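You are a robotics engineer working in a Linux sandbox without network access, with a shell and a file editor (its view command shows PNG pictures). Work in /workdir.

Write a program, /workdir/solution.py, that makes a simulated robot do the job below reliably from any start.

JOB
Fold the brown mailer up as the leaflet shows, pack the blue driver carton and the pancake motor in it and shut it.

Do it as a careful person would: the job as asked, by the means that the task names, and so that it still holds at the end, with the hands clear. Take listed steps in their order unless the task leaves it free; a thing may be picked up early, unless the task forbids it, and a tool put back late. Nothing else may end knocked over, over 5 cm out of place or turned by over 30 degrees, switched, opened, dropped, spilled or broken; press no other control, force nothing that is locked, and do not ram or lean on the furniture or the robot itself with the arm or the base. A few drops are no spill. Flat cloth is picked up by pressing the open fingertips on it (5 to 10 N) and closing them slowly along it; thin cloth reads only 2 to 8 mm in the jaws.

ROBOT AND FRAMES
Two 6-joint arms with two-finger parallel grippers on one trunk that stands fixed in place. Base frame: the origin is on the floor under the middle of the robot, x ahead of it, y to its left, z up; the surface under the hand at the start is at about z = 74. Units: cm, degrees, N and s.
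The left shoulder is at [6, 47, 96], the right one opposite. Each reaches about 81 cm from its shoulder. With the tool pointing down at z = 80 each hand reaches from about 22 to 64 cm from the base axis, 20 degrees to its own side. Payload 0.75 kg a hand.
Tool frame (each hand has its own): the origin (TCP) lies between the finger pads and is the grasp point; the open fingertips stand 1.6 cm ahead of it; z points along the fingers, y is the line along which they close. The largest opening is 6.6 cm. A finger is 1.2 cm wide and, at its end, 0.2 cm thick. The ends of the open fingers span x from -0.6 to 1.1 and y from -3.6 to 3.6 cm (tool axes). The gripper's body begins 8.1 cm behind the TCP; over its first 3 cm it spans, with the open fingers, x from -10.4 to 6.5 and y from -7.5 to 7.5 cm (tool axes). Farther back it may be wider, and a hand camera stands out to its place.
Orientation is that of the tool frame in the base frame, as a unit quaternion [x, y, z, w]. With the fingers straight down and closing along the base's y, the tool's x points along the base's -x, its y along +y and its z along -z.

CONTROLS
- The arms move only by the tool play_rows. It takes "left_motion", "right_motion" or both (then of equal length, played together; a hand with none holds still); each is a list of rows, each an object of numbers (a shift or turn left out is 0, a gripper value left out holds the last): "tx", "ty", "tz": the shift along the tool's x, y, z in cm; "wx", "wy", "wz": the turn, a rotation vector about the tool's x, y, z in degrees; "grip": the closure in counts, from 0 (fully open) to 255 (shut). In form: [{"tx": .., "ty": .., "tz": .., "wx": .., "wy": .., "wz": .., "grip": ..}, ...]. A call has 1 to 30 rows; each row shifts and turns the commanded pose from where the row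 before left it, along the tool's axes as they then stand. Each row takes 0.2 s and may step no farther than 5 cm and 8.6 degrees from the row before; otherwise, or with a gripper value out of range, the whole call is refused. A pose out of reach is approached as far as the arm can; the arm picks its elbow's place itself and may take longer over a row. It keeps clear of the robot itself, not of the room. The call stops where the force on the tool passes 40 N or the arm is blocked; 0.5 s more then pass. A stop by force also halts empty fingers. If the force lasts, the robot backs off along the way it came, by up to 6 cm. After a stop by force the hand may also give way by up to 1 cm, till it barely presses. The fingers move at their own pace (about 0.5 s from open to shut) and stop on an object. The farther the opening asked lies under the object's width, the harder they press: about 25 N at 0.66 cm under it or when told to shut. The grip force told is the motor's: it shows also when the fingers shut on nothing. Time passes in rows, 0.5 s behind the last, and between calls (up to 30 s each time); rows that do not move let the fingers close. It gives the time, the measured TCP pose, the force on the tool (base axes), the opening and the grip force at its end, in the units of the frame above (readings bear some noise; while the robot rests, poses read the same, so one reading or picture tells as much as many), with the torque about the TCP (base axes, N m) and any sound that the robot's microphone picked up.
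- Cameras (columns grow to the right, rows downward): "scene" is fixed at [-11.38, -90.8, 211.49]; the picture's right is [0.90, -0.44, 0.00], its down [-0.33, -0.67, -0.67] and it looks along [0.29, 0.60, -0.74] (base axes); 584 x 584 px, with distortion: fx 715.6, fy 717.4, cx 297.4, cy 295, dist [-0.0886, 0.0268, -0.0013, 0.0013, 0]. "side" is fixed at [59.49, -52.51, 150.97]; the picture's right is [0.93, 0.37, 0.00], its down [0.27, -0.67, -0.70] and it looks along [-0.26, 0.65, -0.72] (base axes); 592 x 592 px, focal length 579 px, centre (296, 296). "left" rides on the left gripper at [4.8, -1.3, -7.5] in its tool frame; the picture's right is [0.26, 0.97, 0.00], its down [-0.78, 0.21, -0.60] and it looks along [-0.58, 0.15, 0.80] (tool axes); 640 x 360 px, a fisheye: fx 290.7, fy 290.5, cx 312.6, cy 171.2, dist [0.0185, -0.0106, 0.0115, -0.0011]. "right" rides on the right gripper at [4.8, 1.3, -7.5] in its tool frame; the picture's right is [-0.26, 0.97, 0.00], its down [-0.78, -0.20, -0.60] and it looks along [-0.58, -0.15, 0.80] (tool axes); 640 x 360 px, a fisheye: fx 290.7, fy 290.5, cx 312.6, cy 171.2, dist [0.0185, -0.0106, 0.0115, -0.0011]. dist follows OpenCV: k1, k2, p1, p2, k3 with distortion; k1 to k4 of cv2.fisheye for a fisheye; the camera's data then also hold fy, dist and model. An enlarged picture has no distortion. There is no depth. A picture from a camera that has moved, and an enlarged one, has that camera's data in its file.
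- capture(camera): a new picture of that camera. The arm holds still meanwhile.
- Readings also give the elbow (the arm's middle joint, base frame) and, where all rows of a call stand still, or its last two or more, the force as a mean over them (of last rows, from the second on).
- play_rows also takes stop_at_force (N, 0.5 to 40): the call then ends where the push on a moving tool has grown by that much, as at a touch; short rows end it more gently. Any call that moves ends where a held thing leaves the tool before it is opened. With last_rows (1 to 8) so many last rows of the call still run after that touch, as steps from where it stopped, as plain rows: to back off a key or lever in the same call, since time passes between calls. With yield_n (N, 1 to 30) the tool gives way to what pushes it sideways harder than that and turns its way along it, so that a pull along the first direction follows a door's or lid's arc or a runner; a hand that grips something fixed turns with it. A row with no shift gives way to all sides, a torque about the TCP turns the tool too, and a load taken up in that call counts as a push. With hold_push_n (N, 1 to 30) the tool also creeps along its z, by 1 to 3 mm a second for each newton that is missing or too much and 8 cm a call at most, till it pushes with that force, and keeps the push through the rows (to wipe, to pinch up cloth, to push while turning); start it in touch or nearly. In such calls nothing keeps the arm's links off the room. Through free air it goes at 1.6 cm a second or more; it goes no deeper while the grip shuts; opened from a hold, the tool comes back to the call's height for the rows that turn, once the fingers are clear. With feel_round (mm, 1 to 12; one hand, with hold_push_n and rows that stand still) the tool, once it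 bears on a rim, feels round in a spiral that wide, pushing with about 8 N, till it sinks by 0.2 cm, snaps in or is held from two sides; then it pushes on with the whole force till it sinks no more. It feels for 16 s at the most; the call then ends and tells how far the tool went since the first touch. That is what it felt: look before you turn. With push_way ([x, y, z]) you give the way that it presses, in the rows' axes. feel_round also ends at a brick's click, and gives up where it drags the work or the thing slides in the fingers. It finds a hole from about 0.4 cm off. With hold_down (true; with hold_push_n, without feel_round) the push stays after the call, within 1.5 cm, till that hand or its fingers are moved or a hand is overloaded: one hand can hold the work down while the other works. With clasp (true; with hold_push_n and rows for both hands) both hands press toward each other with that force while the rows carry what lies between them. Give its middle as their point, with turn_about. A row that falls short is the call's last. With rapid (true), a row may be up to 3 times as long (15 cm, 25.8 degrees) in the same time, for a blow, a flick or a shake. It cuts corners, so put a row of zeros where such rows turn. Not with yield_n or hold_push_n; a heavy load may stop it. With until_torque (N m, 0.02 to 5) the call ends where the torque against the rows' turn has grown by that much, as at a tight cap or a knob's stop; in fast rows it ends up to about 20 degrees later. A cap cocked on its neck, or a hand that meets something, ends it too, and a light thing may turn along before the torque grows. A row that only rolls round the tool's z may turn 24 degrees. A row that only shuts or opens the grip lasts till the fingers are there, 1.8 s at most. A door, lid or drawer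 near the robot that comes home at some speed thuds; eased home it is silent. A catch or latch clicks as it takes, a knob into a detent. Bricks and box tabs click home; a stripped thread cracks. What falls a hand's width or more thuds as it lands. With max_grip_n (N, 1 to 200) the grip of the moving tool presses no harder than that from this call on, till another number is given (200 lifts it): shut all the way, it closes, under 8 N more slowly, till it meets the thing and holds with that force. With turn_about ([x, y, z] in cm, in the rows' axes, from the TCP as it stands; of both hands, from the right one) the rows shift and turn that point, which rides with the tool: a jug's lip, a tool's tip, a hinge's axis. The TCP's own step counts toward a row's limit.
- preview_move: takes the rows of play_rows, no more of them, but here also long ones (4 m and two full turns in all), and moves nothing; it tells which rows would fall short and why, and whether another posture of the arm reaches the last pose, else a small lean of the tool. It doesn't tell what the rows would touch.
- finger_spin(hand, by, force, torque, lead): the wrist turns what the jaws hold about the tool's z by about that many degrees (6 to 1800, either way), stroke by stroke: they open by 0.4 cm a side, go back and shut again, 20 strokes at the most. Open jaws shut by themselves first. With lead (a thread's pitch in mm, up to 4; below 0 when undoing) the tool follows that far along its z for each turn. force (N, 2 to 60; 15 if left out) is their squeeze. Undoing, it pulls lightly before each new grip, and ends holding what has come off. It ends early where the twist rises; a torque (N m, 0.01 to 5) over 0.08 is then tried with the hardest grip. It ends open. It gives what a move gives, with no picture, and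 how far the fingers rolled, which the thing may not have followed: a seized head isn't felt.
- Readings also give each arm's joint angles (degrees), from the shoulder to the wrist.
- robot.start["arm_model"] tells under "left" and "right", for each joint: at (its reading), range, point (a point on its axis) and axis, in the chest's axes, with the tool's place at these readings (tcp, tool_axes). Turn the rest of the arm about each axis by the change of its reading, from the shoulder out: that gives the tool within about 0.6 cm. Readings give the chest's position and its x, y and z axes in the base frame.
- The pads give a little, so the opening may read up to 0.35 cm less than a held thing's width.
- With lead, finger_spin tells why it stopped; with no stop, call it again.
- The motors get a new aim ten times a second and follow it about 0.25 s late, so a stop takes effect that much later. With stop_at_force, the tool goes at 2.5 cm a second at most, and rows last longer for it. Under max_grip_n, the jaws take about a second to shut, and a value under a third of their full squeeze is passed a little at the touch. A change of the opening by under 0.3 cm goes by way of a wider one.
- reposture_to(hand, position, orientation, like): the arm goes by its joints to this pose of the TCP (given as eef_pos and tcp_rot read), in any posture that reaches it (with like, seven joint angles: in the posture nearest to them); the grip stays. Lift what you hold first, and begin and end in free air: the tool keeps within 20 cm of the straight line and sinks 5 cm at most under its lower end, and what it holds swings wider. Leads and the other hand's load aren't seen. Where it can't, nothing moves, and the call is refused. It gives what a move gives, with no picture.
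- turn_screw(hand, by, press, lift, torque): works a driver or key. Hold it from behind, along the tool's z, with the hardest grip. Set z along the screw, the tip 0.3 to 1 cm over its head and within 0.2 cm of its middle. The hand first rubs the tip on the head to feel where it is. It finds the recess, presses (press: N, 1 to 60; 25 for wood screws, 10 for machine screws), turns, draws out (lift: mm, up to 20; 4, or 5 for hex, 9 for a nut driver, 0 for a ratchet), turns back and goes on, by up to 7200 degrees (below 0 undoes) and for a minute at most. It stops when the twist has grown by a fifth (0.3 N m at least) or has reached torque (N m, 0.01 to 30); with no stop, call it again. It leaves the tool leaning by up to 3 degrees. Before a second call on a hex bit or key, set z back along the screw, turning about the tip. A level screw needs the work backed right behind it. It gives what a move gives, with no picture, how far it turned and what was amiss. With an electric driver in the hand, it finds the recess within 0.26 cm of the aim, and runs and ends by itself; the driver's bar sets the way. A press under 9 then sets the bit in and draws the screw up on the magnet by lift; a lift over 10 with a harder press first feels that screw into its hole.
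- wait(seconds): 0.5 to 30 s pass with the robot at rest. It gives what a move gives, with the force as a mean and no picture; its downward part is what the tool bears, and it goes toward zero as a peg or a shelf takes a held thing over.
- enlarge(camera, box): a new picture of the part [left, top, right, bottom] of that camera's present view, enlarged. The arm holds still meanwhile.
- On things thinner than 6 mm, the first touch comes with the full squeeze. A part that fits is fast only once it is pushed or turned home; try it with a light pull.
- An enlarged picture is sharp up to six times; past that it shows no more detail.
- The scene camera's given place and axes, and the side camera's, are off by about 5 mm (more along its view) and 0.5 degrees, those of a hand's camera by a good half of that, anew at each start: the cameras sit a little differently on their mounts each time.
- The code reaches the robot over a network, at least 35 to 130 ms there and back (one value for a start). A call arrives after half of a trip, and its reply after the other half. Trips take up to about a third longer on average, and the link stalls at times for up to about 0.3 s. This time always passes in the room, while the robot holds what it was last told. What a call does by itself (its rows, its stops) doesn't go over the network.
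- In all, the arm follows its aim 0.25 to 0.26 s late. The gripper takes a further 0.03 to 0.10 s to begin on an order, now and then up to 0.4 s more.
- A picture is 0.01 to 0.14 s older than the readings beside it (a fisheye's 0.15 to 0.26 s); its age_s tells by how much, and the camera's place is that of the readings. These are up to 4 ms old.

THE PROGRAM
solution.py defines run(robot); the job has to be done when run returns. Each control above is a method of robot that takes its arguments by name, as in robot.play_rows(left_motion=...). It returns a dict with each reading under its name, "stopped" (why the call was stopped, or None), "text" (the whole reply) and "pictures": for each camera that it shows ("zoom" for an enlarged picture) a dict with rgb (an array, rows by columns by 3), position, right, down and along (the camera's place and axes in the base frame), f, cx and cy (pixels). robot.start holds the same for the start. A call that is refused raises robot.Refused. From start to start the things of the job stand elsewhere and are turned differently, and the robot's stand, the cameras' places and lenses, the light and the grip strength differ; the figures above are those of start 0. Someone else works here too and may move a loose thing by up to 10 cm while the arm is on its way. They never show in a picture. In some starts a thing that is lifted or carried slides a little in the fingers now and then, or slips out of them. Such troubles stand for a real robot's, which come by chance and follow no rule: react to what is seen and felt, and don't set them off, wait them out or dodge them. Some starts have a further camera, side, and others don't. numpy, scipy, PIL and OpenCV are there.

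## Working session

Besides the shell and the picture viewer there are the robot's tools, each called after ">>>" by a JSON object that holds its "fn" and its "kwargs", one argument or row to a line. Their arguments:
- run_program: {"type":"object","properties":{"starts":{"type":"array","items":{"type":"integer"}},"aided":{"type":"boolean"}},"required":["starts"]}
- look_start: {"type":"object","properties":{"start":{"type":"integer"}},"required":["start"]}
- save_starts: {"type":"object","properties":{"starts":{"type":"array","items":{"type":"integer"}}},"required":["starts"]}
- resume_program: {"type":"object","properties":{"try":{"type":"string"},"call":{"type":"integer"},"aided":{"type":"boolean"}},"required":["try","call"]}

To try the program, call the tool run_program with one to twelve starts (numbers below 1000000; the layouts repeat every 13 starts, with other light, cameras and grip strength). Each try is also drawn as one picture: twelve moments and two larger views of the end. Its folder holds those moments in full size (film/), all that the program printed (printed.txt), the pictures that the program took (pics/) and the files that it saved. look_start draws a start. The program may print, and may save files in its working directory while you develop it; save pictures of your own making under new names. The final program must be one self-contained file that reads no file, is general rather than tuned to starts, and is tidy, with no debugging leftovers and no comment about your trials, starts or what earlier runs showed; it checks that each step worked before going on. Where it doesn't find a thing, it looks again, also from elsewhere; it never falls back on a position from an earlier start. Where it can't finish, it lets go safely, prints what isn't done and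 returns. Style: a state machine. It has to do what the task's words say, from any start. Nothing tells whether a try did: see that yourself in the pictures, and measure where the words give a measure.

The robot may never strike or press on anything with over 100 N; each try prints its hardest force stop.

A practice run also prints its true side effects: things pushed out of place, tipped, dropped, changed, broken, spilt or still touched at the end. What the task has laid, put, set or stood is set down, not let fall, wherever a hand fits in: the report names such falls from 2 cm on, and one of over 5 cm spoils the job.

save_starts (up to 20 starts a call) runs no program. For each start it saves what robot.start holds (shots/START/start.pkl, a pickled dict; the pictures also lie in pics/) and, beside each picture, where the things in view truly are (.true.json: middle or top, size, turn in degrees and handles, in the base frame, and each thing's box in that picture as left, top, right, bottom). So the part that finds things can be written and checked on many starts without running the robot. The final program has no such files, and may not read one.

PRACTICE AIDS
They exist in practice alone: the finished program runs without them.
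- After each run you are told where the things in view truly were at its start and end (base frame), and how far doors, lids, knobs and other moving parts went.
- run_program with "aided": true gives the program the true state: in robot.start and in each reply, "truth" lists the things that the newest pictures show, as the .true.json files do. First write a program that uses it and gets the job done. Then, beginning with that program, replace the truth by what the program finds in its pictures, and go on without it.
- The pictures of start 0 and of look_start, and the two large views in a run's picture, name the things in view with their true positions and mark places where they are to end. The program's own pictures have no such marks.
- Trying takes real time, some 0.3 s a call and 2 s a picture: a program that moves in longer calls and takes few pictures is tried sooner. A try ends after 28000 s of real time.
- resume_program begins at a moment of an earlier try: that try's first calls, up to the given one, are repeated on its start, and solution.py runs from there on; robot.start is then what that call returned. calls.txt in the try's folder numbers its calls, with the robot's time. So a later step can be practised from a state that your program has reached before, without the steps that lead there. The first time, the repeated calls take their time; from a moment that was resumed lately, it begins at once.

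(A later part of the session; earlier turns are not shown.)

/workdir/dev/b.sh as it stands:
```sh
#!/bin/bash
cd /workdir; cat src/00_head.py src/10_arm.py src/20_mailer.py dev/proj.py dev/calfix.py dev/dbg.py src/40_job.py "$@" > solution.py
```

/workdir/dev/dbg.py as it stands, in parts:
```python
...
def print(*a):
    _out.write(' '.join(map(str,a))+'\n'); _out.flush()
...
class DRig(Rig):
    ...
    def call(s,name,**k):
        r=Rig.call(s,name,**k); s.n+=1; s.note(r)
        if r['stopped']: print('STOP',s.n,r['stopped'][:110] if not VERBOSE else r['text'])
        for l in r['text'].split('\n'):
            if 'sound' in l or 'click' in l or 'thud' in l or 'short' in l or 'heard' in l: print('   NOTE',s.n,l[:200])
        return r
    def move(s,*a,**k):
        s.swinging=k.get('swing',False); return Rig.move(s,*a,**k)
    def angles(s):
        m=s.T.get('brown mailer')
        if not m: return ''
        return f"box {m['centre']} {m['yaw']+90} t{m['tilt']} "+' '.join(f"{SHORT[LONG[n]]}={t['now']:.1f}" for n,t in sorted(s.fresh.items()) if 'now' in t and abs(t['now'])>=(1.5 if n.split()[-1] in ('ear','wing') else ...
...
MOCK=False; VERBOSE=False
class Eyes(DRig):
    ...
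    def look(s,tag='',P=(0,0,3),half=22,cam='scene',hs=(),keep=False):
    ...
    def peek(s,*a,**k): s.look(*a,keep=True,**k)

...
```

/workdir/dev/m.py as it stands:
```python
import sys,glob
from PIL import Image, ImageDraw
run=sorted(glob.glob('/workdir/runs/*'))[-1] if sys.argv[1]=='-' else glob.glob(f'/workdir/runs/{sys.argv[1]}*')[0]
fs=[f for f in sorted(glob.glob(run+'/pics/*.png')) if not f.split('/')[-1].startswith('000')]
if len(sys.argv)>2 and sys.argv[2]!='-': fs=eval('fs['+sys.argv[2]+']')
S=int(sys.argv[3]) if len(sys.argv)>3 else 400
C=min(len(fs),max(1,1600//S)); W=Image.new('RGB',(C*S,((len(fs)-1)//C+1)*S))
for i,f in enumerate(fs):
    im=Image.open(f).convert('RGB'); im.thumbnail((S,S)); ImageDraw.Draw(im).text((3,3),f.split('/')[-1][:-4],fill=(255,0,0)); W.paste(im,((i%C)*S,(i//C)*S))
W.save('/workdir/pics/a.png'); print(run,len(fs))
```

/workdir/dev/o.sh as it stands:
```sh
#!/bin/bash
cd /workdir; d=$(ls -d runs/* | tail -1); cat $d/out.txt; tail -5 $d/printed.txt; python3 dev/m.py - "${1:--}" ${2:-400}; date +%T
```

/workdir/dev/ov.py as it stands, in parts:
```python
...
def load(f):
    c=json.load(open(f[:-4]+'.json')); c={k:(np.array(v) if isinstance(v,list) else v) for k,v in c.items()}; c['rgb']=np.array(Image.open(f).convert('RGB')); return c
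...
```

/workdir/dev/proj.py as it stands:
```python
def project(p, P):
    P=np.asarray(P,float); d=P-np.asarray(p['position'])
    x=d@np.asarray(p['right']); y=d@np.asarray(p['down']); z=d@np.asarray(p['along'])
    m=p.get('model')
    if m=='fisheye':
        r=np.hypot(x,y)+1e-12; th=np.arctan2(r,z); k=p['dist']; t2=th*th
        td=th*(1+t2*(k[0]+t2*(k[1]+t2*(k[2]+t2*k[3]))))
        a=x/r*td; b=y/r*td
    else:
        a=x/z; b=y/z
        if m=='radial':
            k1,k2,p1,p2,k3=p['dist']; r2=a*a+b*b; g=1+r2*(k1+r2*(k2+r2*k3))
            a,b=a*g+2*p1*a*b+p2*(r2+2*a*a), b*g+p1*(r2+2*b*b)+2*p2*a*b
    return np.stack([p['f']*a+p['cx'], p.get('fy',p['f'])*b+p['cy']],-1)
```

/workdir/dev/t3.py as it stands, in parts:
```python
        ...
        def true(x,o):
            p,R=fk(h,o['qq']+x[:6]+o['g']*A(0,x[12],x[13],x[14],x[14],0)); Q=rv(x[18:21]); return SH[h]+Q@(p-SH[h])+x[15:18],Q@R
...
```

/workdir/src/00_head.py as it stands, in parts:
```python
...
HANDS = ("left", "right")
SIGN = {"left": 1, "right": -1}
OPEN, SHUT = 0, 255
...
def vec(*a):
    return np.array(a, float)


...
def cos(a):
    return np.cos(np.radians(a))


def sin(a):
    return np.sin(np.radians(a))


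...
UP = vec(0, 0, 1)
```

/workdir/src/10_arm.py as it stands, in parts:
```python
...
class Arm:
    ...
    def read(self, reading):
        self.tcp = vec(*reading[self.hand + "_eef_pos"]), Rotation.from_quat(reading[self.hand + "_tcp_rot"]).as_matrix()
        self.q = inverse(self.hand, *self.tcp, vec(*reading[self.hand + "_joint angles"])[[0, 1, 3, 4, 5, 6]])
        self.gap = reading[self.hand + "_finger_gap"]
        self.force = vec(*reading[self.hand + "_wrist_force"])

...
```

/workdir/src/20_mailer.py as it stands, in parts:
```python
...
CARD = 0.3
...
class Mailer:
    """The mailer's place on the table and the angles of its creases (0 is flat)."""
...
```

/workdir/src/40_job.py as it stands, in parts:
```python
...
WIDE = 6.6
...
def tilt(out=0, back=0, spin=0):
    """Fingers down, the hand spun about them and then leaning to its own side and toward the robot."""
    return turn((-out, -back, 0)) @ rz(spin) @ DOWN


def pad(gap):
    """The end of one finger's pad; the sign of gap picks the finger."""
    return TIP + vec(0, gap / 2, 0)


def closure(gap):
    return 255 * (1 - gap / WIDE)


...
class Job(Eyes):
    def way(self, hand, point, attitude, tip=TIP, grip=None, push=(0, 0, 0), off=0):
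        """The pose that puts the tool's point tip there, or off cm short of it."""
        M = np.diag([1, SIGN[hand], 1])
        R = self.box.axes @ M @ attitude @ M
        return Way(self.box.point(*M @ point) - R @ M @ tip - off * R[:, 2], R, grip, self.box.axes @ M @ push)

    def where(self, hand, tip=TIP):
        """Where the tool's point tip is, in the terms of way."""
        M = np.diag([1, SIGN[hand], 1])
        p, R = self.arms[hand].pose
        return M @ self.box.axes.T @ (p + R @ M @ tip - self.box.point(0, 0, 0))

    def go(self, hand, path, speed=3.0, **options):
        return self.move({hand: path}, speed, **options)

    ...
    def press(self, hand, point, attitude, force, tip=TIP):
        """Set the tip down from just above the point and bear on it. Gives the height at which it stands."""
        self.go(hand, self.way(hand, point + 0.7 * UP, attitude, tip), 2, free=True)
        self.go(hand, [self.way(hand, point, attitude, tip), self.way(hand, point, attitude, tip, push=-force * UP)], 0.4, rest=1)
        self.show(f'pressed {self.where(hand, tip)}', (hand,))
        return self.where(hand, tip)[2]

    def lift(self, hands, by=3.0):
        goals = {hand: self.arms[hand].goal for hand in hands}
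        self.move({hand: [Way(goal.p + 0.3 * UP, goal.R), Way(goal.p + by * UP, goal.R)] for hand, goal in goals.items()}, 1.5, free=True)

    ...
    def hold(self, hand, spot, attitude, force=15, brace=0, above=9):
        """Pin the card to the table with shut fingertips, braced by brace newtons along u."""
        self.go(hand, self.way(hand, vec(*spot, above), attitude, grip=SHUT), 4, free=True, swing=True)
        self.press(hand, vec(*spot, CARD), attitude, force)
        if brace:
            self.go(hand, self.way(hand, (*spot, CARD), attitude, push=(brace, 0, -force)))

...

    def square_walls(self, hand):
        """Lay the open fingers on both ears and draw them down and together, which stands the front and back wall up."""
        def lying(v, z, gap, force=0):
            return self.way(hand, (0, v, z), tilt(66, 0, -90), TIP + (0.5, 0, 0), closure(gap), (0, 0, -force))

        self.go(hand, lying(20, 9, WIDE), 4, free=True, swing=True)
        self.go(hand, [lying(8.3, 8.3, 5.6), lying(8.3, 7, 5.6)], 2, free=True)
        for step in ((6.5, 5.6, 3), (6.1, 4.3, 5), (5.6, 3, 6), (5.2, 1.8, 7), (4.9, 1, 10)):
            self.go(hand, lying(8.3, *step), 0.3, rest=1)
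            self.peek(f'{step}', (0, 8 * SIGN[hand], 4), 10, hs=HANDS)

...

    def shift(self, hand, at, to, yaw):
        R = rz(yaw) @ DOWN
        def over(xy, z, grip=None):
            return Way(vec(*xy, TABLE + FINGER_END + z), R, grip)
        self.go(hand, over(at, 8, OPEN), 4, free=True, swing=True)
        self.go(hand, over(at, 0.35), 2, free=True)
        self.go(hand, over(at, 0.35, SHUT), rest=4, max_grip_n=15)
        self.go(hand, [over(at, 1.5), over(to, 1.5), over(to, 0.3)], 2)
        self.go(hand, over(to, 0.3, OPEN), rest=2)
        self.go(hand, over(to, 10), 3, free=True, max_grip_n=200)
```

View /workdir/pics/leaf.png

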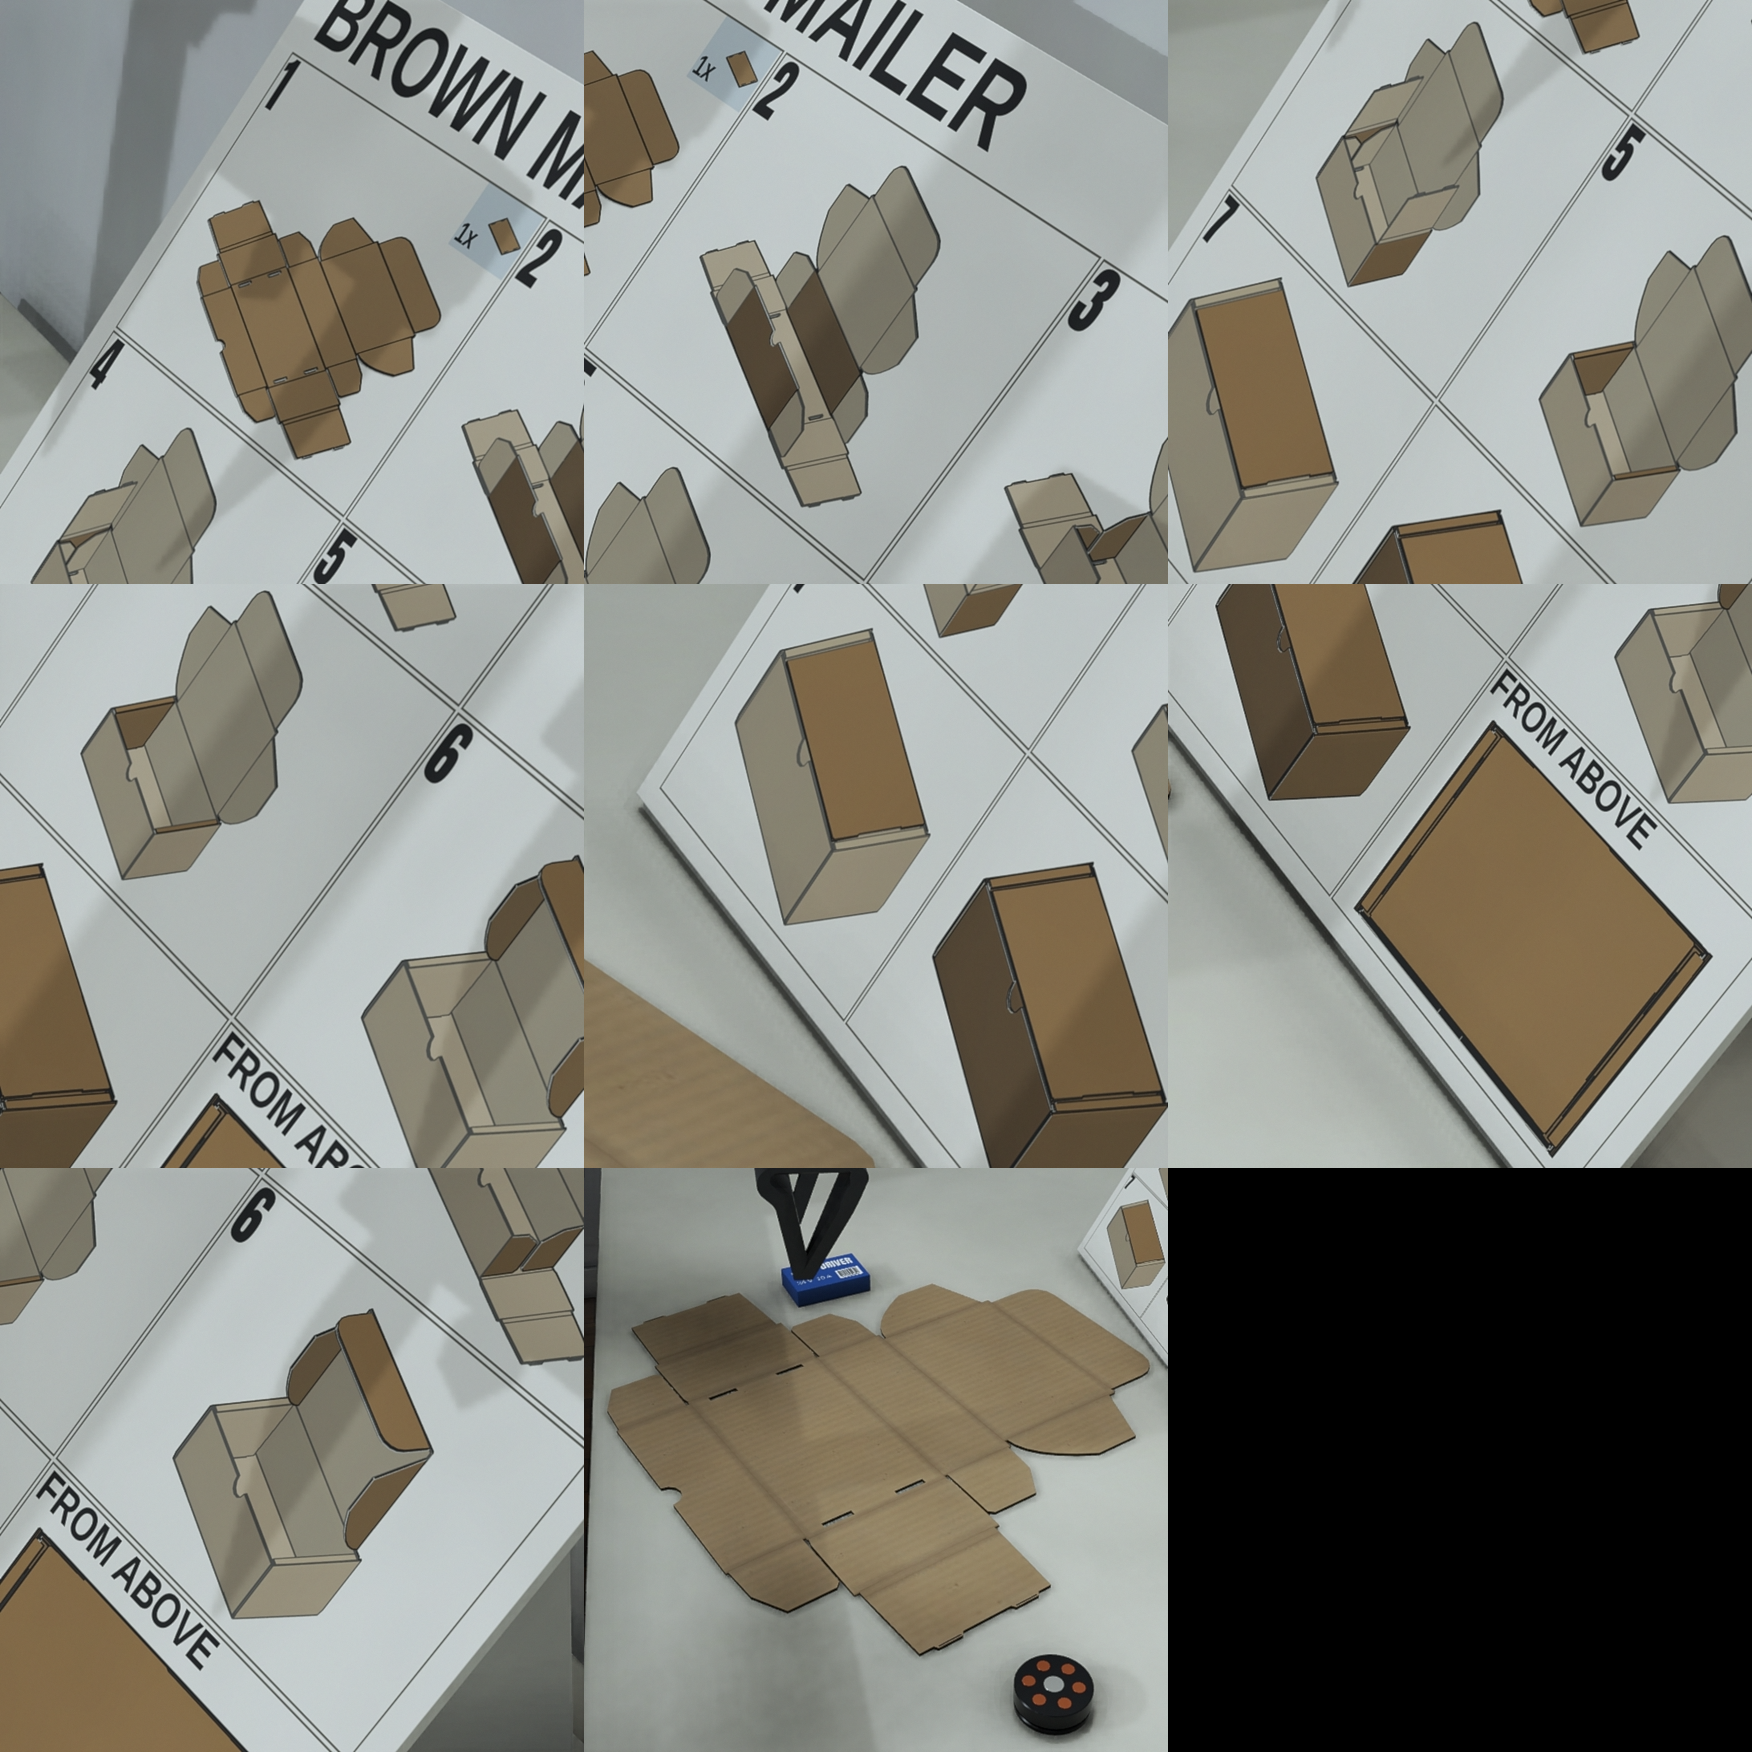

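```bash
cd /workdir && python3 -c "
import json,glob
f=glob.glob('shots/7/pics/*scene.true.json')[0]
d=json.load(open(f))
for t in (d if isinstance(d,list) else d.get('things',d))[:20]: print(t)
" | cut -c1-420 | head -8; for r in 045 046 047 048 050 051 052 053 054 055; do echo == $r; cut -c1-230 runs/${r}_start7/out.txt | grep -E "F=[0-9]|B=[0-9]" | sed -E 's/\| [lr] e=[^|]*//g; s/box \[[^]]*\]//' | cut -c1-130; done
```

```text
{'name': 'brown mailer', 'centre': [30.1, 9.2, 74.1], 'size': [19.6, 11.8, 0.3], 'yaw': -80.0, 'tilt': 0, 'foot_top_z': [74.0, 74.3], 'box': [259, 278, 346, 359]}
{'name': 'blue driver carton', 'centre': [46.9, 43.0, 74.9], 'size': [7.2, 4.6, 1.8], 'yaw': -20.0, 'tilt': 0, 'foot_top_z': [74.0, 75.8], 'box': [427, 262, 459, 291]}
{'name': 'brown mailer inside', 'top': [30.5, 9.3, 74.3], 'size': [15.2, 9.1], 'yaw': -80.0}
{'name': 'pancake motor', 'centre': [35.3, -25.2, 74.9], 'size': [4.8, 4.8, 1.8], 'yaw': -84.0, 'tilt': 0, 'foot_top_z': [74.0, 75.8], 'box': [188, 415, 213, 441]}
{'name': 'brown mailer left lid wing', 'centre': [45.8, 23.3, 74.1], 'handles': [[46.6, 25.7, 74.1]], 'moves': 'turns', 'axis': [0.98, 0.18, 0.0], 'pivot': [46.0, 21.0, 74.1], 'now': 0.0, 'shut_open': [90.0, 0.0], 'box': [367, 311, 409, 338]}
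{'name': 'brown mailer right outer wall', 'centre': [32.4, -3.6, 74.1], 'moves': 'turns', 'axis': [-0.98, -0.18, 0.0], 'pivot': [31.9, -0.5, 74.1], 'now': -0.0, 'shut_open': [90.0, 0.0], 'box': [240, 332, 299, 380]}
{'name': 'brown mailer right front ear', 'centre': [23.5, -4.3, 74.1], 'handles': [[24.2, -6.3, 74.1]], 'moves': 'turns', 'axis': [-0.98, -0.18, 0.0], 'pivot': [22.8, -1.7, 74.1], 'now': -0.0, 'shut_open': [90.0, 0.0], 'box': [229, 319, 258, 347]}
{'name': 'brown mailer right wall top', 'centre': [33.0, -7.0, 74.1], 'moves': 'turns', 'axis': [-0.98, -0.18, 0.0], 'pivot': [33.0, -6.7, 74.1], 'now': 0.0, 'shut_open': [90.0, 0.0], 'box': [241, 352, 282, 381]}
== 045
[13 49s] raised [22.61 10.12 -0.13] |  24.0 t0 B=3.6 lid=2.6
[16 51s] raised [22.6  10.13 -0.16] |  24.0 t0 B=7.0 lid=5.2
[19 52s] raised [22.6  10.13 -0.17] |  24.0 t0 B=9.7 Lw=1.9 lid=7.2
[22 54s] raised [22.61 10.15 -0.16] |  24.0 t0 B=10.9 Lw=2.0 lid=8.2
[25 55s] raised [22.63 10.13 -0.16] |  24.0 t0 B=12.2 Lw=2.2 lid=9.2
== 046
[24 71s] RESULT lean 8 spin 15 force 5: [0.08 0.09 0.08 0.07 0.08] |  24.0 t0 B=10.9 Lw=5.3 lid=8.7
[60 129s] RESULT lean 8 spin 0 force 8: [-0.13 -0.11 -0.15 -0.14 -0.15] |  24.0 t0 B=10.9 Lw=2.6 lid=9.7
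[72 148s] RESULT lean 8 spin 0 force 5: [-0.07 -0.05 -0.08 -0.08 -0.07] |  24.0 t0 B=11.3 Lw=3.4 lid=8.5
[84 168s] RESULT lean 8 spin 15 force 5: [0.11 0.13 0.13 0.13 0.14] |  24.0 t0 B=10.8 Lw=5.5 lid=8.7
[118 222s] RESULT lean 8 spin 0 force 8: [-0.15 -0.16 -0.17 -0.18 -0.18] |  24.0 t0 B=10.8 Lw=2.9 lid=9.2
== 047
[11 51s] raised [19.92  9.96  9.42] |  24.0 t0 B=24.3 Lw=7.8 lid=14.5
[14 57s] creased |  24.0 t0 B=4.2
[24 74s] raised [19.68  9.82  9.27] |  24.0 t0 B=28.1 Lw=5.4 lid=13.4
[27 80s] creased |  24.0 t0 B=7.1
[31 87s] pinned |  24.0 t7 B=7.1
[33 89s] under [-11.39   7.01   0.34] |  24.0 t7 B=7.1
[35 91s] let go |  24.0 t7 B=7.1
[38 95s] held [-11.4    7.11   0.17] |  24.0 t0 B=7.2 F=10.7
[40 98s] 40 |  24.0 t0 B=7.2 F=40.4
[42 102s] 135 |  24.0 t0 B=7.2 F=135.5 Lfe=-1.6 Rfe=-1.6
[44 108s] dwelt [-2.15  7.15  3.76] |  24.0 t0 B=7.2 F=136.2 Lfe=-3.3 Rfe=-3.3
[47 114s] front done |  24.0 t7 B=7.3 F=79.1
== 048
[1 113s] start |  24.0 t7 B=7.4 F=79.1
[5 121s] held |  24.0 t0 B=7.4 F=79.1
[8 126s] under |  24.0 t0 B=7.4 F=79.1
[10 131s] 66 |  24.0 t0 B=60.6 F=79.1 lid=10.3
[14 138s] hopped |  24.0 t0 B=28.6 F=79.1
[18 144s] 100 |  24.0 t0 B=95.5 F=79.1 lid=8.3
[20 147s] 146 |  24.0 t0 B=137.0 F=79.1 lid=16.3 Rbe=-2.7
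[22 153s] dwelt [-10.01   6.47  10.79] |  24.0 t0 B=137.7 F=79.1 lid=15.4 Rbe=-4.7
[25 160s] back done |  24.0 t0 B=77.8 F=79.1 lid=4.5
== 050
[1 160s] start |  24.0 t0 B=77.6 F=79.1 lid=4.5
[2 160s] a |  24.0 t0 B=77.6 F=79.1 lid=4.5
[4 180s] waited |  24.0 t0 B=77.6 F=79.1 lid=4.5
[11 194s] shifted |  24.0 t0 B=77.6 F=79.1 lid=4.5
[27 228s] held |  1.0 t0 B=72.9 F=78.5
[29 232s] near |  1.0 t0 B=72.9 F=78.5 lid=3.5
[31 234s] behind |  1.0 t0 B=72.9 F=78.5 lid=3.5
[33 236s] (5, 20, 40) |  1.0 t0 B=72.9 F=89.1 Lfe=34.9
[35 238s] (60, 80, 95) |  1.0 t0 B=72.9 F=87.9 Lfe=98.4
[37 240s] (110, 125) |  1.0 t0 B=72.8 F=82.0 Lfe=130.1
[39 241s] (140,) |  1.0 t0 B=72.8 F=77.3 Lfe=141.4
[41 242s] (152,) |  1.0 t0 B=72.8 F=70.7 Lfe=151.1 lid=3.5
[43 247s] dwelt |  1.0 t0 B=72.8 F=70.1 Lfe=151.5 lid=3.5
[45 249s] left |  1.0 t0 B=72.8 F=69.6 Lfe=88.0
== 051
[11 259s] raised [-1.78 19.92  6.56] |  1.0 t0 B=71.0 F=68.6 Lbe=86.5 Lfe=89.6
[13 262s] hooked |  1.0 t0 B=71.0 F=68.6 Lbe=86.5 Lfe=89.6
[17 272s] up |  1.0 t0 B=71.0 F=68.6 Lbe=86.4 Lfe=89.6
[19 273s] (72, 0, 6.6, 4.5) |  1.0 t0 B=71.0 F=68.6 Lbe=86.4 Lfe=89.6
[21 274s] (60, 0, 6.6, 4.5) |  1.0 t0 B=71.0 F=68.6 Lbe=86.4 Lfe=89.6
[23 276s] (45, 3, 6.6, 4.5) |  1.0 t0 B=71.0 F=68.6 Lbe=86.4 Lfe=89.6
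[25 277s] (35, 6, 6.3, 4.5) |  1.0 t0 B=71.0 F=68.6 Lbe=86.4 Lfe=89.6
[27 279s] (25, 12, 6, 4.5) |  1.0 t0 B=71.0 F=68.6 Lbe=86.4 Lfe=89.6
[30 284s] (12, 18, 5.5, 4) 5.52 |  1.0 t0 B=71.0 F=68.6 Lbe=86.4 Lfe=89.7 lid=3.4
[32 286s] (0, 20, 4.5, 3) 4.5 |  1.0 t0 B=71.0 F=68.6 Lbe=86.4 Lfe=89.8 lid=3.4
[34 288s] (0, 20, 3, 2.5) 2.98 |  1.0 t0 B=71.0 F=68.6 Lbe=86.4 Lfe=89.8 lid=3.4
[36 289s] (0, 20, 1.8, 2.5) 1.79 |  1.0 t0 B=71.0 F=68.7 Lbe=86.4 Lfe=89.8 lid=3.4
[38 290s] (0, 20, 0.6, 2.5) 0.61 |  1.0 t0 B=71.0 F=68.7 Lbe=86.4 Lfe=88.0 lid=3.4
== 052
[9 254s] down [-1.27 23.76  0.05] |  0.0 t0 B=71.0 F=68.6 Lbe=86.5 Lfe=89.6 lid=3.4
[11 256s] 3 [-1.26 23.79  0.03] |  0.0 t0 B=71.0 F=68.6 Lbe=86.5 Lfe=89.6 lid=3.4
[13 257s] 9 [-1.22 23.74  0.05] |  0.0 t0 B=71.0 F=68.6 Lbe=86.5 Lfe=89.6 lid=3.4
== 053
[11 262s] raised [-1.89 19.71  6.58] |  0.0 t0 B=71.0 F=68.6 Lbe=86.5 Lfe=89.6 Li=-1.6 Lt=3.2
[13 264s] hooked |  0.0 t0 B=71.0 F=68.6 Lbe=86.5 Lfe=89.6 Li=-1.6 Lt=3.2
[17 274s] up |  0.0 t0 B=71.0 F=68.6 Lbe=86.5 Lfe=89.6 Li=-1.6 Lt=3.3
[19 276s] (72, 0, 6.6, 4.5) |  0.0 t0 B=71.0 F=68.6 Lbe=86.5 Lfe=89.6 Li=-1.6 Lt=3.3
[21 277s] (60, 0, 6.6, 4.5) |  0.0 t0 B=71.0 F=68.6 Lbe=86.5 Lfe=89.6 Li=-1.6 Lt=3.3
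[23 278s] (45, 3, 6.6, 4.5) |  0.0 t0 B=71.0 F=68.6 Lbe=86.5 Lfe=89.6 Li=-1.6 Lt=3.3
[25 280s] (35, 6, 6.3, 4.5) |  0.0 t0 B=71.0 F=68.6 Lbe=86.5 Lfe=89.6 Li=-1.6 Lt=3.3
[27 281s] (25, 12, 6, 4.5) |  0.0 t0 B=71.0 F=68.6 Lbe=86.5 Lfe=89.6 Li=-1.6 Lt=3.3
[30 287s] (12, 18, 5.5, 4) 5.5 |  1.0 t0 B=71.0 F=68.6 Lbe=86.5 Lfe=89.8 Li=-1.5 Lt=3.3 lid=3.4
[32 288s] (0, 20, 4.5, 3) 4.51 |  1.0 t0 B=71.0 F=68.6 Lbe=86.4 Lfe=89.8 Li=-1.5 Lt=3.3 lid=3.4
[34 290s] (0, 20, 3, 2.5) 3.02 |  1.0 t0 B=71.0 F=68.6 Lbe=86.4 Lfe=89.8 Li=-1.5 Lt=3.3 lid=3.4
[36 291s] (0, 20, 1.8, 2.5) 1.79 |  1.0 t0 B=71.0 F=68.7 Lbe=86.4 Lfe=89.8 Li=-1.5 Lt=3.3 lid=3.4
[38 293s] (0, 20, 0.6, 2.5) 0.61 |  1.0 t0 B=71.0 F=68.7 Lbe=86.4 Lfe=87.6 Li=-1.5 Lt=3.3 lid=3.4
== 054
[9 253s] down [-1.13 23.79  0.05] |  0.0 t0 B=71.0 F=68.6 Lbe=86.5 Lfe=89.6 lid=3.5
[11 258s] edge [-1.06 22.99  0.07] |  1.0 t0 B=71.0 F=68.6 Lbe=86.5 Lfe=89.6 lid=3.5
[13 259s] 1 [-1.05 22.99  0.23] |  1.0 t0 B=71.0 F=68.6 Lbe=86.5 Lfe=89.6 Lo=0.7 lid=3.4
[15 260s] 2 [-1.02 22.99  0.43] |  1.0 t0 B=71.0 F=68.6 Lbe=86.5 Lfe=89.6 Lo=1.6 lid=3.4
[17 261s] 3 [-1.02 22.98  0.71] |  0.0 t0 B=71.0 F=68.6 Lbe=86.5 Lfe=89.6 Li=0.6 Lo=2.1 Lt=0.8 lid=3.4
[19 262s] 4 [-1.04 22.97  0.86] |  0.0 t0 B=71.0 F=68.6 Lbe=86.5 Lfe=89.6 Li=1.3 Lo=2.1 Lt=1.5 lid=3.4
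[21 263s] 5 [-1.   22.97  1.12] |  0.0 t0 B=71.0 F=68.6 Lbe=86.5 Lfe=89.6 Li=2.3 Lo=2.1 Lt=2.5 lid=3.4
[23 264s] 6 [-1.03 22.93  1.41] |  0.0 t0 B=71.0 F=68.6 Lbe=86.5 Lfe=89.6 Li=3.8 Lo=2.1 Lt=3.9 lid=3.4
[25 265s] 8 [-1.01 22.82  1.89] |  0.0 t0 B=71.0 F=68.6 Lbe=86.5 Lfe=89.6 Li=7.0 Lo=1.1 Lt=7.1 lid=3.4
[27 266s] 10 [-1.01 22.64  2.4 ] |  0.0 t0 B=71.0 F=68.6 Lbe=86.5 Lfe=89.6 Li=9.4 Lo=0.9 Lt=9.5 lid=3.4
== 055
[12 265s] hooked |  -2.0 t0 B=70.9 F=68.6 Lbe=86.5 Lfe=89.6 Li=34.6 Lt=3.6
[14 268s] let go |  -1.0 t0 B=70.9 F=68.6 Lbe=86.4 Lfe=89.6 Li=13.9
```

```bash
cd /workdir && sed -n 1,200p runs/047_start7/calls.txt | sed -n 40,50p | cut -c1-150; cat > dev/e11.py <<'EOF'

def run(robot):
    j=Job(robot); j.look('start',(0,0,3),20)
    if MOCK: j.box.angles['back']=7
    j.moving={'front','left front ear','right front ear'}
    self=j
    hand, finger, v = "right", pad(-WIDE), 7.0
    def arc(angle, r, along=0,finger=finger):
        attitude = tilt(np.interp(angle, (70, 150), (6, 28)), np.interp(angle, (0, 40, 100, 150), (20, 22, 10, 2)), -90)
        return self.way(hand, vec(-5.9 - r * cos(angle), v, r * sin(angle)), attitude, finger, push=along * vec(sin(angle), 0, cos(angle)))
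    bend = self.box.angles["back"]
    self.move({hand: arc(15, 9)._replace(grip=OPEN), "left": self.way("left", (14, 2, 7), tilt(15, 5), grip=SHUT)}, 4, free=True, swing=True)
    self.go("left", self.way("left", (14, 2, 1 + 8 * sin(bend)), tilt(15, 5)), free=True)
    self.go("left", [self.way("left", (14, 2, CARD), tilt(15, 5), push=-f * UP) for f in (0, 6)], 0.6)
    reach = 6.2 - 8.4 * sin(min(bend, 13) - 2.3)
    self.go(hand, [arc(3, 7.2), arc(3, reach)], 1, rest=1)
    self.lift(["left"], 6)
    spot, attitude = vec(3, -3, CARD), tilt(40, -14)
    self.go("left", [self.way("left", spot + 5 * UP, attitude), self.way("left", spot + 1.5 * UP, attitude)], free=True)
    self.go("left", [self.way("left", spot, attitude, push=-8 * UP), self.way("left", spot, attitude, push=(-2, 0, -15))], 0.4)
    P = (-7, -7, 2)
    self.go(hand, [arc(8, min(reach, 5.3), 3), arc(22, 5.1, 4), arc(40, 5.1, 4)], 0.5)
    self.go(hand, [arc(a, 5.2, 4.5) for a in np.linspace(55, 135, 8)], 1)
    for a in (145,155,165):
        self.go(hand, arc(a, 5.2, 4.5), 0.6)
        self.peek(str(a), P, 10, hs=HANDS)
    self.call("wait", seconds=5)
    self.peek(f'dwelt {self.where(hand, finger)}', P, 10, hs=HANDS)
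    self.go(hand, [arc(a, 5.2) for a in (150,135,120, 110, 100, 90,80,62)], 1, free=True)
    self.peek('rest', P, 10, hs=HANDS)
    def opened(to):
        f=pad(WIDE)
        def w(a,r=5.2): return self.way(hand, vec(-5.9 - r * cos(a), v, r * sin(a)), tilt(6,0,-90), f)
        self.go(hand,[w(118),w(100),w(to)],0.7,rest=3); self.peek(f'opened {to}', P, 10, hs=HANDS)
        self.go(hand,[w(100),w(118)],0.7,rest=3); self.peek(f'rest', P, 10, hs=HANDS)
    def closed(to,t):
        self.go(hand,[arc(62,5.2),arc(to,5.2,2)],0.7,rest=1); self.call('wait',seconds=t); self.peek(f'closed {to} {t}', P, 10, hs=HANDS)
        self.go(hand,[arc(80,5.2),arc(62,5.2)],0.5,rest=3); self.peek(f'rest', P, 10, hs=HANDS)
    opened(80); closed(91,1); closed(91,20); opened(70); closed(91,1); closed(91,20)
EOF
dev/b.sh dev/e11.py; python3 dev/mock.py | grep -v '^\['
```

```text
40 67.5 s play_rows
41 69.7 s play_rows
42 74.2 s play_rows
43 74.3 s enlarge
44 77.1 s play_rows
45 79.8 s play_rows
46 79.9 s enlarge
47 83.9 s play_rows
48 85.4 s play_rows
49 86.8 s play_rows
50 86.9 s enlarge
1  [36 32 92  5 41 57] [ 69  31 104 -22  28 -27] r rail-stand 0.0
4  [ 66  37  97 -19  28 -33] r rail-stand 0.1
6  [ 39  38 105  83  29 -10] l -jointstep -16.5
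time 109 calls 30
```

>>> {"fn": "resume_program", "kwargs": {
  "try": "047_start7",
  "call": 46,
  "aided": true
}}

```text
start 7: the program ran to its end; ended at 191 s after 48 calls; force stops 0; side effects: spares box is still touched; picture: runs/060_start7/film.png
truly, at the start (base frame, cm): brown mailer middle [30.1, 9.2, 74.1], turned -80.0 degrees; blue driver carton middle [46.9, 43.0, 74.9], turned -20.0 degrees; brown mailer inside top [30.5, 9.3, 74.3], turned -80.0 degrees; pancake motor middle [35.3, -25.2, 74.9], turned -84.0 degrees; brown mailer left lid wing middle [45.8, 23.3, 74.1], turned to 0.0 degrees (shut 90.0, open 0.0); brown mailer right outer wall middle [32.4, -3.6, 74.1], turned to -0.0 degrees (shut 90.0, open 0.0); brown mailer right front ear middle [23.5, -4.3, 74.1], turned to -0.0 degrees (shut 90.0, open 0.0); brown mailer right wall top middle [33.0, -7.0, 74.1], turned to 0.0 degrees (shut 90.0, open 0.0); brown mailer left back ear middle [36.7, 22.7, 74.1], turned to 0.0 degrees (shut 90.0, open 0.0); brown mailer right inner wall middle [33.7, -10.4, 74.1], turned to 0.0 degrees (shut 90.0, open 0.0); brown mailer front wall middle [21.2, 7.6, 74.1], turned to 0.0 degrees (shut 90.0, open 0.0); brown mailer right back ear middle [41.0, -1.1, 74.1], turned to 0.0 degrees (shut 90.0, open 0.0); brown mailer left inner wall middle [26.5, 28.8, 74.1], turned to 0.0 degrees (shut 90.0, open 0.0); brown mailer left wall top middle [27.2, 25.4, 74.1], turned to 0.0 degrees (shut 90.0, open 0.0); brown mailer back wall middle [39.0, 10.8, 74.1], turned to -0.0 degrees (shut 90.0, open 0.0); brown mailer left outer wall middle [27.8, 22.0, 74.1], turned to -0.0 degrees (shut 90.0, open 0.0)
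truly, at the end (base frame, cm): brown mailer middle [35.4, 8.0, 74.1], turned -65.0 degrees; blue driver carton middle [46.9, 43.0, 74.9], turned -20.0 degrees; brown mailer inside top [35.7, 8.1, 74.3], turned -65.0 degrees; pancake motor middle [35.3, -25.2, 74.9], turned -84.0 degrees; brown mailer back wall middle [43.6, 11.7, 74.5], turned to 7.2 degrees (shut 90.0, open 0.0); brown mailer right front ear middle [33.6, -5.6, 77.3], turned to -36.3 degrees (shut 90.0, open 0.0); brown mailer front wall middle [30.2, 5.6, 77.3], turned to 94.0 degrees (shut 90.0, open 0.0); brown mailer right outer wall middle [40.8, -3.9, 74.2], turned to 0.3 degrees (shut 90.0, open 0.0); brown mailer right back ear middle [48.5, 0.6, 74.5], turned to 0.0 degrees (shut 90.0, open 0.0); brown mailer right wall top middle [42.2, -7.0, 74.2], turned to 0.3 degrees (shut 90.0, open 0.0); brown mailer lid middle [51.6, 15.4, 75.6], turned to -0.3 degrees (shut 90.0, open 0.0); brown mailer left back ear middle [38.4, 22.7, 74.5], turned to 0.0 degrees (shut 90.0, open 0.0); brown mailer left outer wall middle [30.0, 19.8, 74.2], turned to 0.2 degrees (shut 90.0, open 0.0); brown mailer right inner wall middle [43.6, -10.1, 74.2], turned to -0.0 degrees (shut 90.0, open 0.0); brown mailer right lid wing middle [56.3, 5.4, 75.6], turned to 0.0 degrees (shut 90.0, open 0.0); brown mailer left front ear middle [24.0, 15.5, 77.3], turned to -36.4 degrees (shut 90.0, open 0.0)
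truly, parts that move: brown mailer left lid wing turns from 90 (shut) to 0 (open) degrees: 0 at the start, 0 to 7.9 on the way, 1.2 at the end; brown mailer right outer wall turns from 90 (shut) to 0 (open) degrees: -0 at the start, -0 to 0.8 on the way, 0.3 at the end; brown mailer right front ear turns from 90 (shut) to 0 (open) degrees: -0 at the start, -66.6 to -0 on the way, -36.3 at the end; brown mailer right wall top turns from 90 (shut) to 0 (open) degrees: 0 at the start, 0 to 0.3 on the way, 0.3 at the end; brown mailer left back ear turns from 90 (shut) to 0 (open) degrees: 0 at the start, 0 to 0.1 on the way, 0 at the end; brown mailer right inner wall turns from 90 (shut) to 0 (open) degrees: 0 at the start, 0 to 0 on the way, -0 at the end; brown mailer front wall turns from 90 (shut) to 0 (open) degrees: 0 at the start, 0 to 159.5 on the way, 94 at the end; brown mailer right back ear turns from 90 (shut) to 0 (open) degrees: 0 at the start, 0 to 0 on the way, 0 at the end
```

```bash
cd /workdir && dev/o.sh - 300
```

```text
[1 80s] start | box [35.1, 8.4, 74.2] 24.0 t0 B=6.8 lid=-0.7
[12 102s] 145 | l e=[ 0.16 -0.07  0.18] F=[-3  5 20] | r e=[-0.14 -0.11  0.41] F=[-11 -14  12] | box [35.4, 8.2, 74.1] 24.0 t0 B=7.1 F=142.5 Lfe=-14.7 Rfe=-14.7
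[14 103s] 155 | l e=[ 0.17 -0.06  0.18] F=[-2  4 19] | r e=[-0.23 -0.13  0.7 ] F=[-14 -18  18] | box [35.4, 8.2, 74.1] 24.0 t0 B=7.1 F=149.1 Lfe=-33.0 Rfe=-33.0
[16 104s] 165 | l e=[ 0.18 -0.06  0.18] F=[-1  6 20] | r e=[-0.11 -0.08  0.73] F=[-14 -19  19] | box [35.4, 8.2, 74.1] 24.0 t0 B=7.1 F=159.5 Lfe=-71.9 Rfe=-66.6
[18 110s] dwelt [-1.    6.98  2.14] | l e=[ 0.21 -0.06  0.16] F=[-2  6 20] | r e=[-0.08 -0.06  0.73] F=[-12 -17  19] | box [35.4, 8.2, 74.1] 24.0 t0 B=7.1 F=159.5 Lfe=-73.1 Rfe=-66.6
[20 114s] rest | l e=[ 0.19 -0.08  0.18] F=[-4  7 21] | r e=[0.02 0.02 0.05] F=[ 6 10 -4] | box [35.4, 8.2, 74.1] 24.0 t0 B=7.1 F=93.9 Lfe=-40.5 Rfe=-36.7
[22 117s] opened 80 | l e=[ 0.16 -0.11  0.19] F=[-3  5 20] | r e=[ 0.42 -0.11  0.14] F=[ 8 11 -5] | box [35.4, 8.1, 74.2] 24.0 t0 B=7.1 F=79.3 Lfe=-38.4 Rfe=-36.7
[24 120s] rest | l e=[ 0.16 -0.11  0.18] F=[-2  3 20] | r e=[-0.04 -0.09 -0.03] F=[ -7 -10   2] | box [35.4, 8.1, 74.1] 24.0 t0 B=7.1 F=81.2 Lfe=-38.2 Rfe=-36.7
[27 124s] closed 91 1 | l e=[ 0.16 -0.12  0.17] F=[-2  5 19] | r e=[ 0.31 -0.25  0.15] F=[-6 -8  1] | box [35.4, 8.1, 74.1] 24.0 t0 B=7.1 F=92.3 Lfe=-38.2 Rfe=-36.7
[29 127s] rest | l e=[ 0.16 -0.13  0.17] F=[-2  4 19] | r e=[ 0.08 -0.05 -0.  ] F=[ 5 11 -4] | box [35.4, 8.1, 74.1] 24.0 t0 B=7.1 F=92.5 Lfe=-38.2 Rfe=-36.7
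[32 149s] closed 91 20 | l e=[ 0.17 -0.15  0.17] F=[-1  3 19] | r e=[ 0.6  -0.16  0.08] F=[-2 -2  2] | box [35.4, 8.1, 74.1] 24.0 t0 B=7.1 F=95.8 Lfe=-38.2 Rfe=-36.7
[34 152s] rest | l e=[ 0.17 -0.16  0.17] F=[-2  3 19] | r e=[ 0.08 -0.06  0.04] F=[ 6 11 -3] | box [35.4, 8.1, 74.1] 24.0 t0 B=7.1 F=93.9 Lfe=-38.2 Rfe=-36.7
[36 156s] opened 70 | l e=[ 0.17 -0.23  0.27] F=[-2  4 21] | r e=[0.67 0.08 0.5 ] F=[ 7 10 -3] | box [35.4, 8.0, 74.4] 25.0 t2 B=7.1 F=71.5 Lfe=-37.1 Rfe=-37.2
[38 159s] rest | l e=[ 0.15 -0.22  0.2 ] F=[ 1  2 19] | r e=[ 0.03 -0.14  0.07] F=[ -5 -10   1] | box [35.4, 8.0, 74.1] 25.0 t0 B=7.1 F=80.9 Lfe=-36.4 Rfe=-36.4
[41 163s] closed 91 1 | l e=[ 0.15 -0.22  0.19] F=[ 0  2 19] | r e=[ 0.45 -0.13  0.15] F=[-7 -8  1] | box [35.4, 8.0, 74.1] 25.0 t0 B=7.1 F=94.8 Lfe=-36.4 Rfe=-36.4
[43 166s] rest | l e=[ 0.15 -0.23  0.19] F=[ 0  3 18] | r e=[ 0.12 -0.11  0.11] F=[ 5 11 -5] | box [35.4, 8.0, 74.1] 25.0 t0 B=7.1 F=94.0 Lfe=-36.4 Rfe=-36.4
[46 188s] closed 91 20 | l e=[ 0.15 -0.24  0.19] F=[ 1  3 19] | r e=[ 0.63 -0.15  0.13] F=[-2 -4  1] | box [35.4, 8.0, 74.1] 25.0 t0 B=7.2 F=96.5 Lfe=-36.4 Rfe=-36.3
[48 191s] rest | l e=[ 0.15 -0.24  0.19] F=[ 1  1 19] | r e=[ 0.24 -0.12  0.11] F=[ 5 10 -4] | box [35.4, 8.0, 74.1] 25.0 t0 B=7.2 F=94.0 Lfe=-36.4 Rfe=-36.3
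/workdir/runs/060_start7 19
22:42:45
```

```bash
cd /workdir && python3 - <<'EOF'
import re
s=open('src/40_job.py').read()
a=s.index('    def square_walls'); b=s.index('    def shift')
new='''    def square(self, hand, wall):
        """Nudge a wall upright again from outside: folding its ears has opened it."""
        m = 1 if wall == "back" else -1

        def arc(angle, v=8.4):
            return self.way(hand, (m * (6.5 + 4 * cos(angle)), v, 4 * sin(angle)), tilt(50, -22 if m > 0 else 0), grip=SHUT)

        self.go(hand, self.way(hand, (m * 8.5, 18, 7), tilt(50, -22 if m > 0 else 0), grip=SHUT), 4, free=True, swing=True)
        self.go(hand, [arc(50, 12), arc(50)], 2, free=True)
        self.go(hand, [arc(70), arc(90)], 0.5, rest=2)
        self.peek(wall, (0, 8 * SIGN[hand], 3), 10, hs=HANDS)
        self.go(hand, [arc(80), arc(65)], 0.4)
        self.go(hand, [arc(55, 12), self.way(hand, (m * 8.5, 18, 7), tilt(50, -22 if m > 0 else 0))], 2, free=True)

    def side_wall(self, hand):
        """Raise the side flap, roll its inner wall over with one finger while the other backs the outer wall, and pinch."""
        u, hinge = -1.0, 9.83
        P = (0, 9 * SIGN[hand], 4)

        def rise(v, z, out, gap=0):
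            return self.way(hand, (u, v, z), tilt(out, 2, 180), pad(gap), closure(gap))

        def roll(out, back, gap, z):
            return self.way(hand, (u, hinge + 0.2, z), tilt(out, back, 180), pad(-gap), closure(gap))

        self.go(hand, rise(26, 10, 50), 4, free=True, swing=True)
        self.go(hand, [rise(24, 1.6, 50), rise(21.5, 1.2, 50)], 2, free=True)
        self.go(hand, [rise(18.7, 1.4, 50), rise(17.6, 3.6, 55), rise(16.2, 5.8, 58, 3), rise(13.5, 8.2, 58, WIDE), rise(10, 9.8, 58, WIDE)], 0.8)
        self.peek('up', P, 9, hs=HANDS)
        for step in ((58, 2, WIDE, 4.5), (45, 3, WIDE, 4.5), (35, 4, 6.3, 4.5), (22, 5, 6, 4.5), (12, 6, 5.5, 4),
                     (6, 6, 4.5, 3.3), (4, 6, 3, 3.1), (2, 6, 1.8, 3.1), (2, 6, 0.6, 3.1)):
            self.go(hand, roll(*step), 0.5, rest=2)
            self.peek(f'{step} {self.arms[hand].gap}', P, 9, hs=HANDS)

    def enter(self, hand, force):
        """Pin the floor between the standing walls."""
        self.go(hand, self.way(hand, (-1.2, 26, 12), tilt(20, 8, 90), grip=SHUT), 4, free=True, swing=True)
        self.hold(hand, (-1.2, 3.3), tilt(20, 8, 90), force, above=11)

    def leave(self, hand):
        self.go(hand, [self.way(hand, (-1.2, v, z), tilt(20, 8, 90)) for v, z in ((3.3, 0.6), (4, 10), (26, 12))], free=True)

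'''
open('src/40_job.py','w').write(s[:a]+new+s[b:])
EOF
cat > dev/r.py <<'EOF'

def run(robot):
    j=Job(robot); j.look('start',(0,0,3),10)
    j.box.angles.update(front=66,back=68)
    if MOCK:
        j.box=Mailer(35,0,0,{'front':68,'back':68,'lid':4,'right inner':26,**{f'{a} {b} ear':88 for a in HANDS for b in ('front','back')}})
        j.move({'left':j.way('left',(-1.2,2,1),tilt(20,4,90),grip=SHUT),'right':j.way('right',(0,27,7),tilt(8,0,12))},swing=True)
    j.lift(['left'],2); j.lift(['right'],2); j.go('left',j.way('left',(-1.2,3.3,2),tilt(20,8,90)),free=True)
    j.press('left',vec(-1.2,3.3,CARD),tilt(20,8,90),15)
    for w in ('front','back'):
        j.square('right',w)
        if MOCK: j.box.angles[w]=89
    j.look('squared',(0,0,3),14)
    j.moving={'right outer','right top','right inner'}
    j.side_wall('right')
EOF
dev/b.sh dev/r.py; python3 dev/mock.py -v | grep -v '^\['
```

```text
1  [ 55  39  94  17  30 131] [ 30  14 122  11  41  34] l tips-left back ear 1.1; l fingers-left front ear 0.9; l tips-floor 0.5
2 lift:511 [ 55  37  94  16  32 133] 
3 lift:511 [ 30  11 121  10  45  35] 
4  [ 55  35  99  11  25 136] 
5 press:504 [ 55  37  99  12  24 135] 
6 press:505 [ 55  38  99  12  23 135] 
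7 square:682 [ 31  16 144 103  42 -64] 
8 square:683 [ 47  29 131 121  37 -68] 
9 square:684 [ 44  29 127 113  37 -61] 
10 square:686 [ 46  29 130 118  37 -65] 
11 square:687 [ 31  16 144 103  42 -64] 
12 square:682 [ 16  43  90  58  72 -16] 
13 square:683 [ 26  54  76  63  66 -10] r fingers-right wing 0.0; r rail-right wing 0.4; r eye-right wing 0.2
14 square:684 [ 28  49  84  65  64 -12] r fingers-right wing 0.0; r rail-right wing 0.0; r eye-right wing 0.0
15 square:686 [ 27  52  79  63  66 -10] r fingers-right wing 0.0; r rail-right wing 0.0; r eye-right wing 0.0
16 square:687 [ 16  43  90  58  72 -16] r fingers-right wing 0.4; r rail-right wing 0.0
17 side_wall:700 [  9  13 138  76  51 127] 
18 side_wall:701 [ 18  32 134  98  46 106] 
19 side_wall:702 [ 32  28 127 107  47 116] 
20 side_wall:706 [ 37  29 123 109  44 119] 
21 side_wall:706 [ 42  26 119  91  29 141] 
22 side_wall:706 [ 46  25 114  62  23 172] r limit6 3.4
23 side_wall:706 [ 51  27 106  21  28 214] r limit6 -38.8
24 side_wall:706 [ 54  30 100   4  37 232] r limit6 -56.7
25 side_wall:706 [ 56  33  96  -2  43 237] r limit6 -62.1
26 side_wall:706 [ 56  34  96  -4  44 238] r limit6 -63.2
27 side_wall:706 [ 56  34  95  -5  46 239] r limit6 -64.2
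28 side_wall:706 [ 55  33  97  -5  45 239] r limit6 -64.0
time 63 calls 28
```

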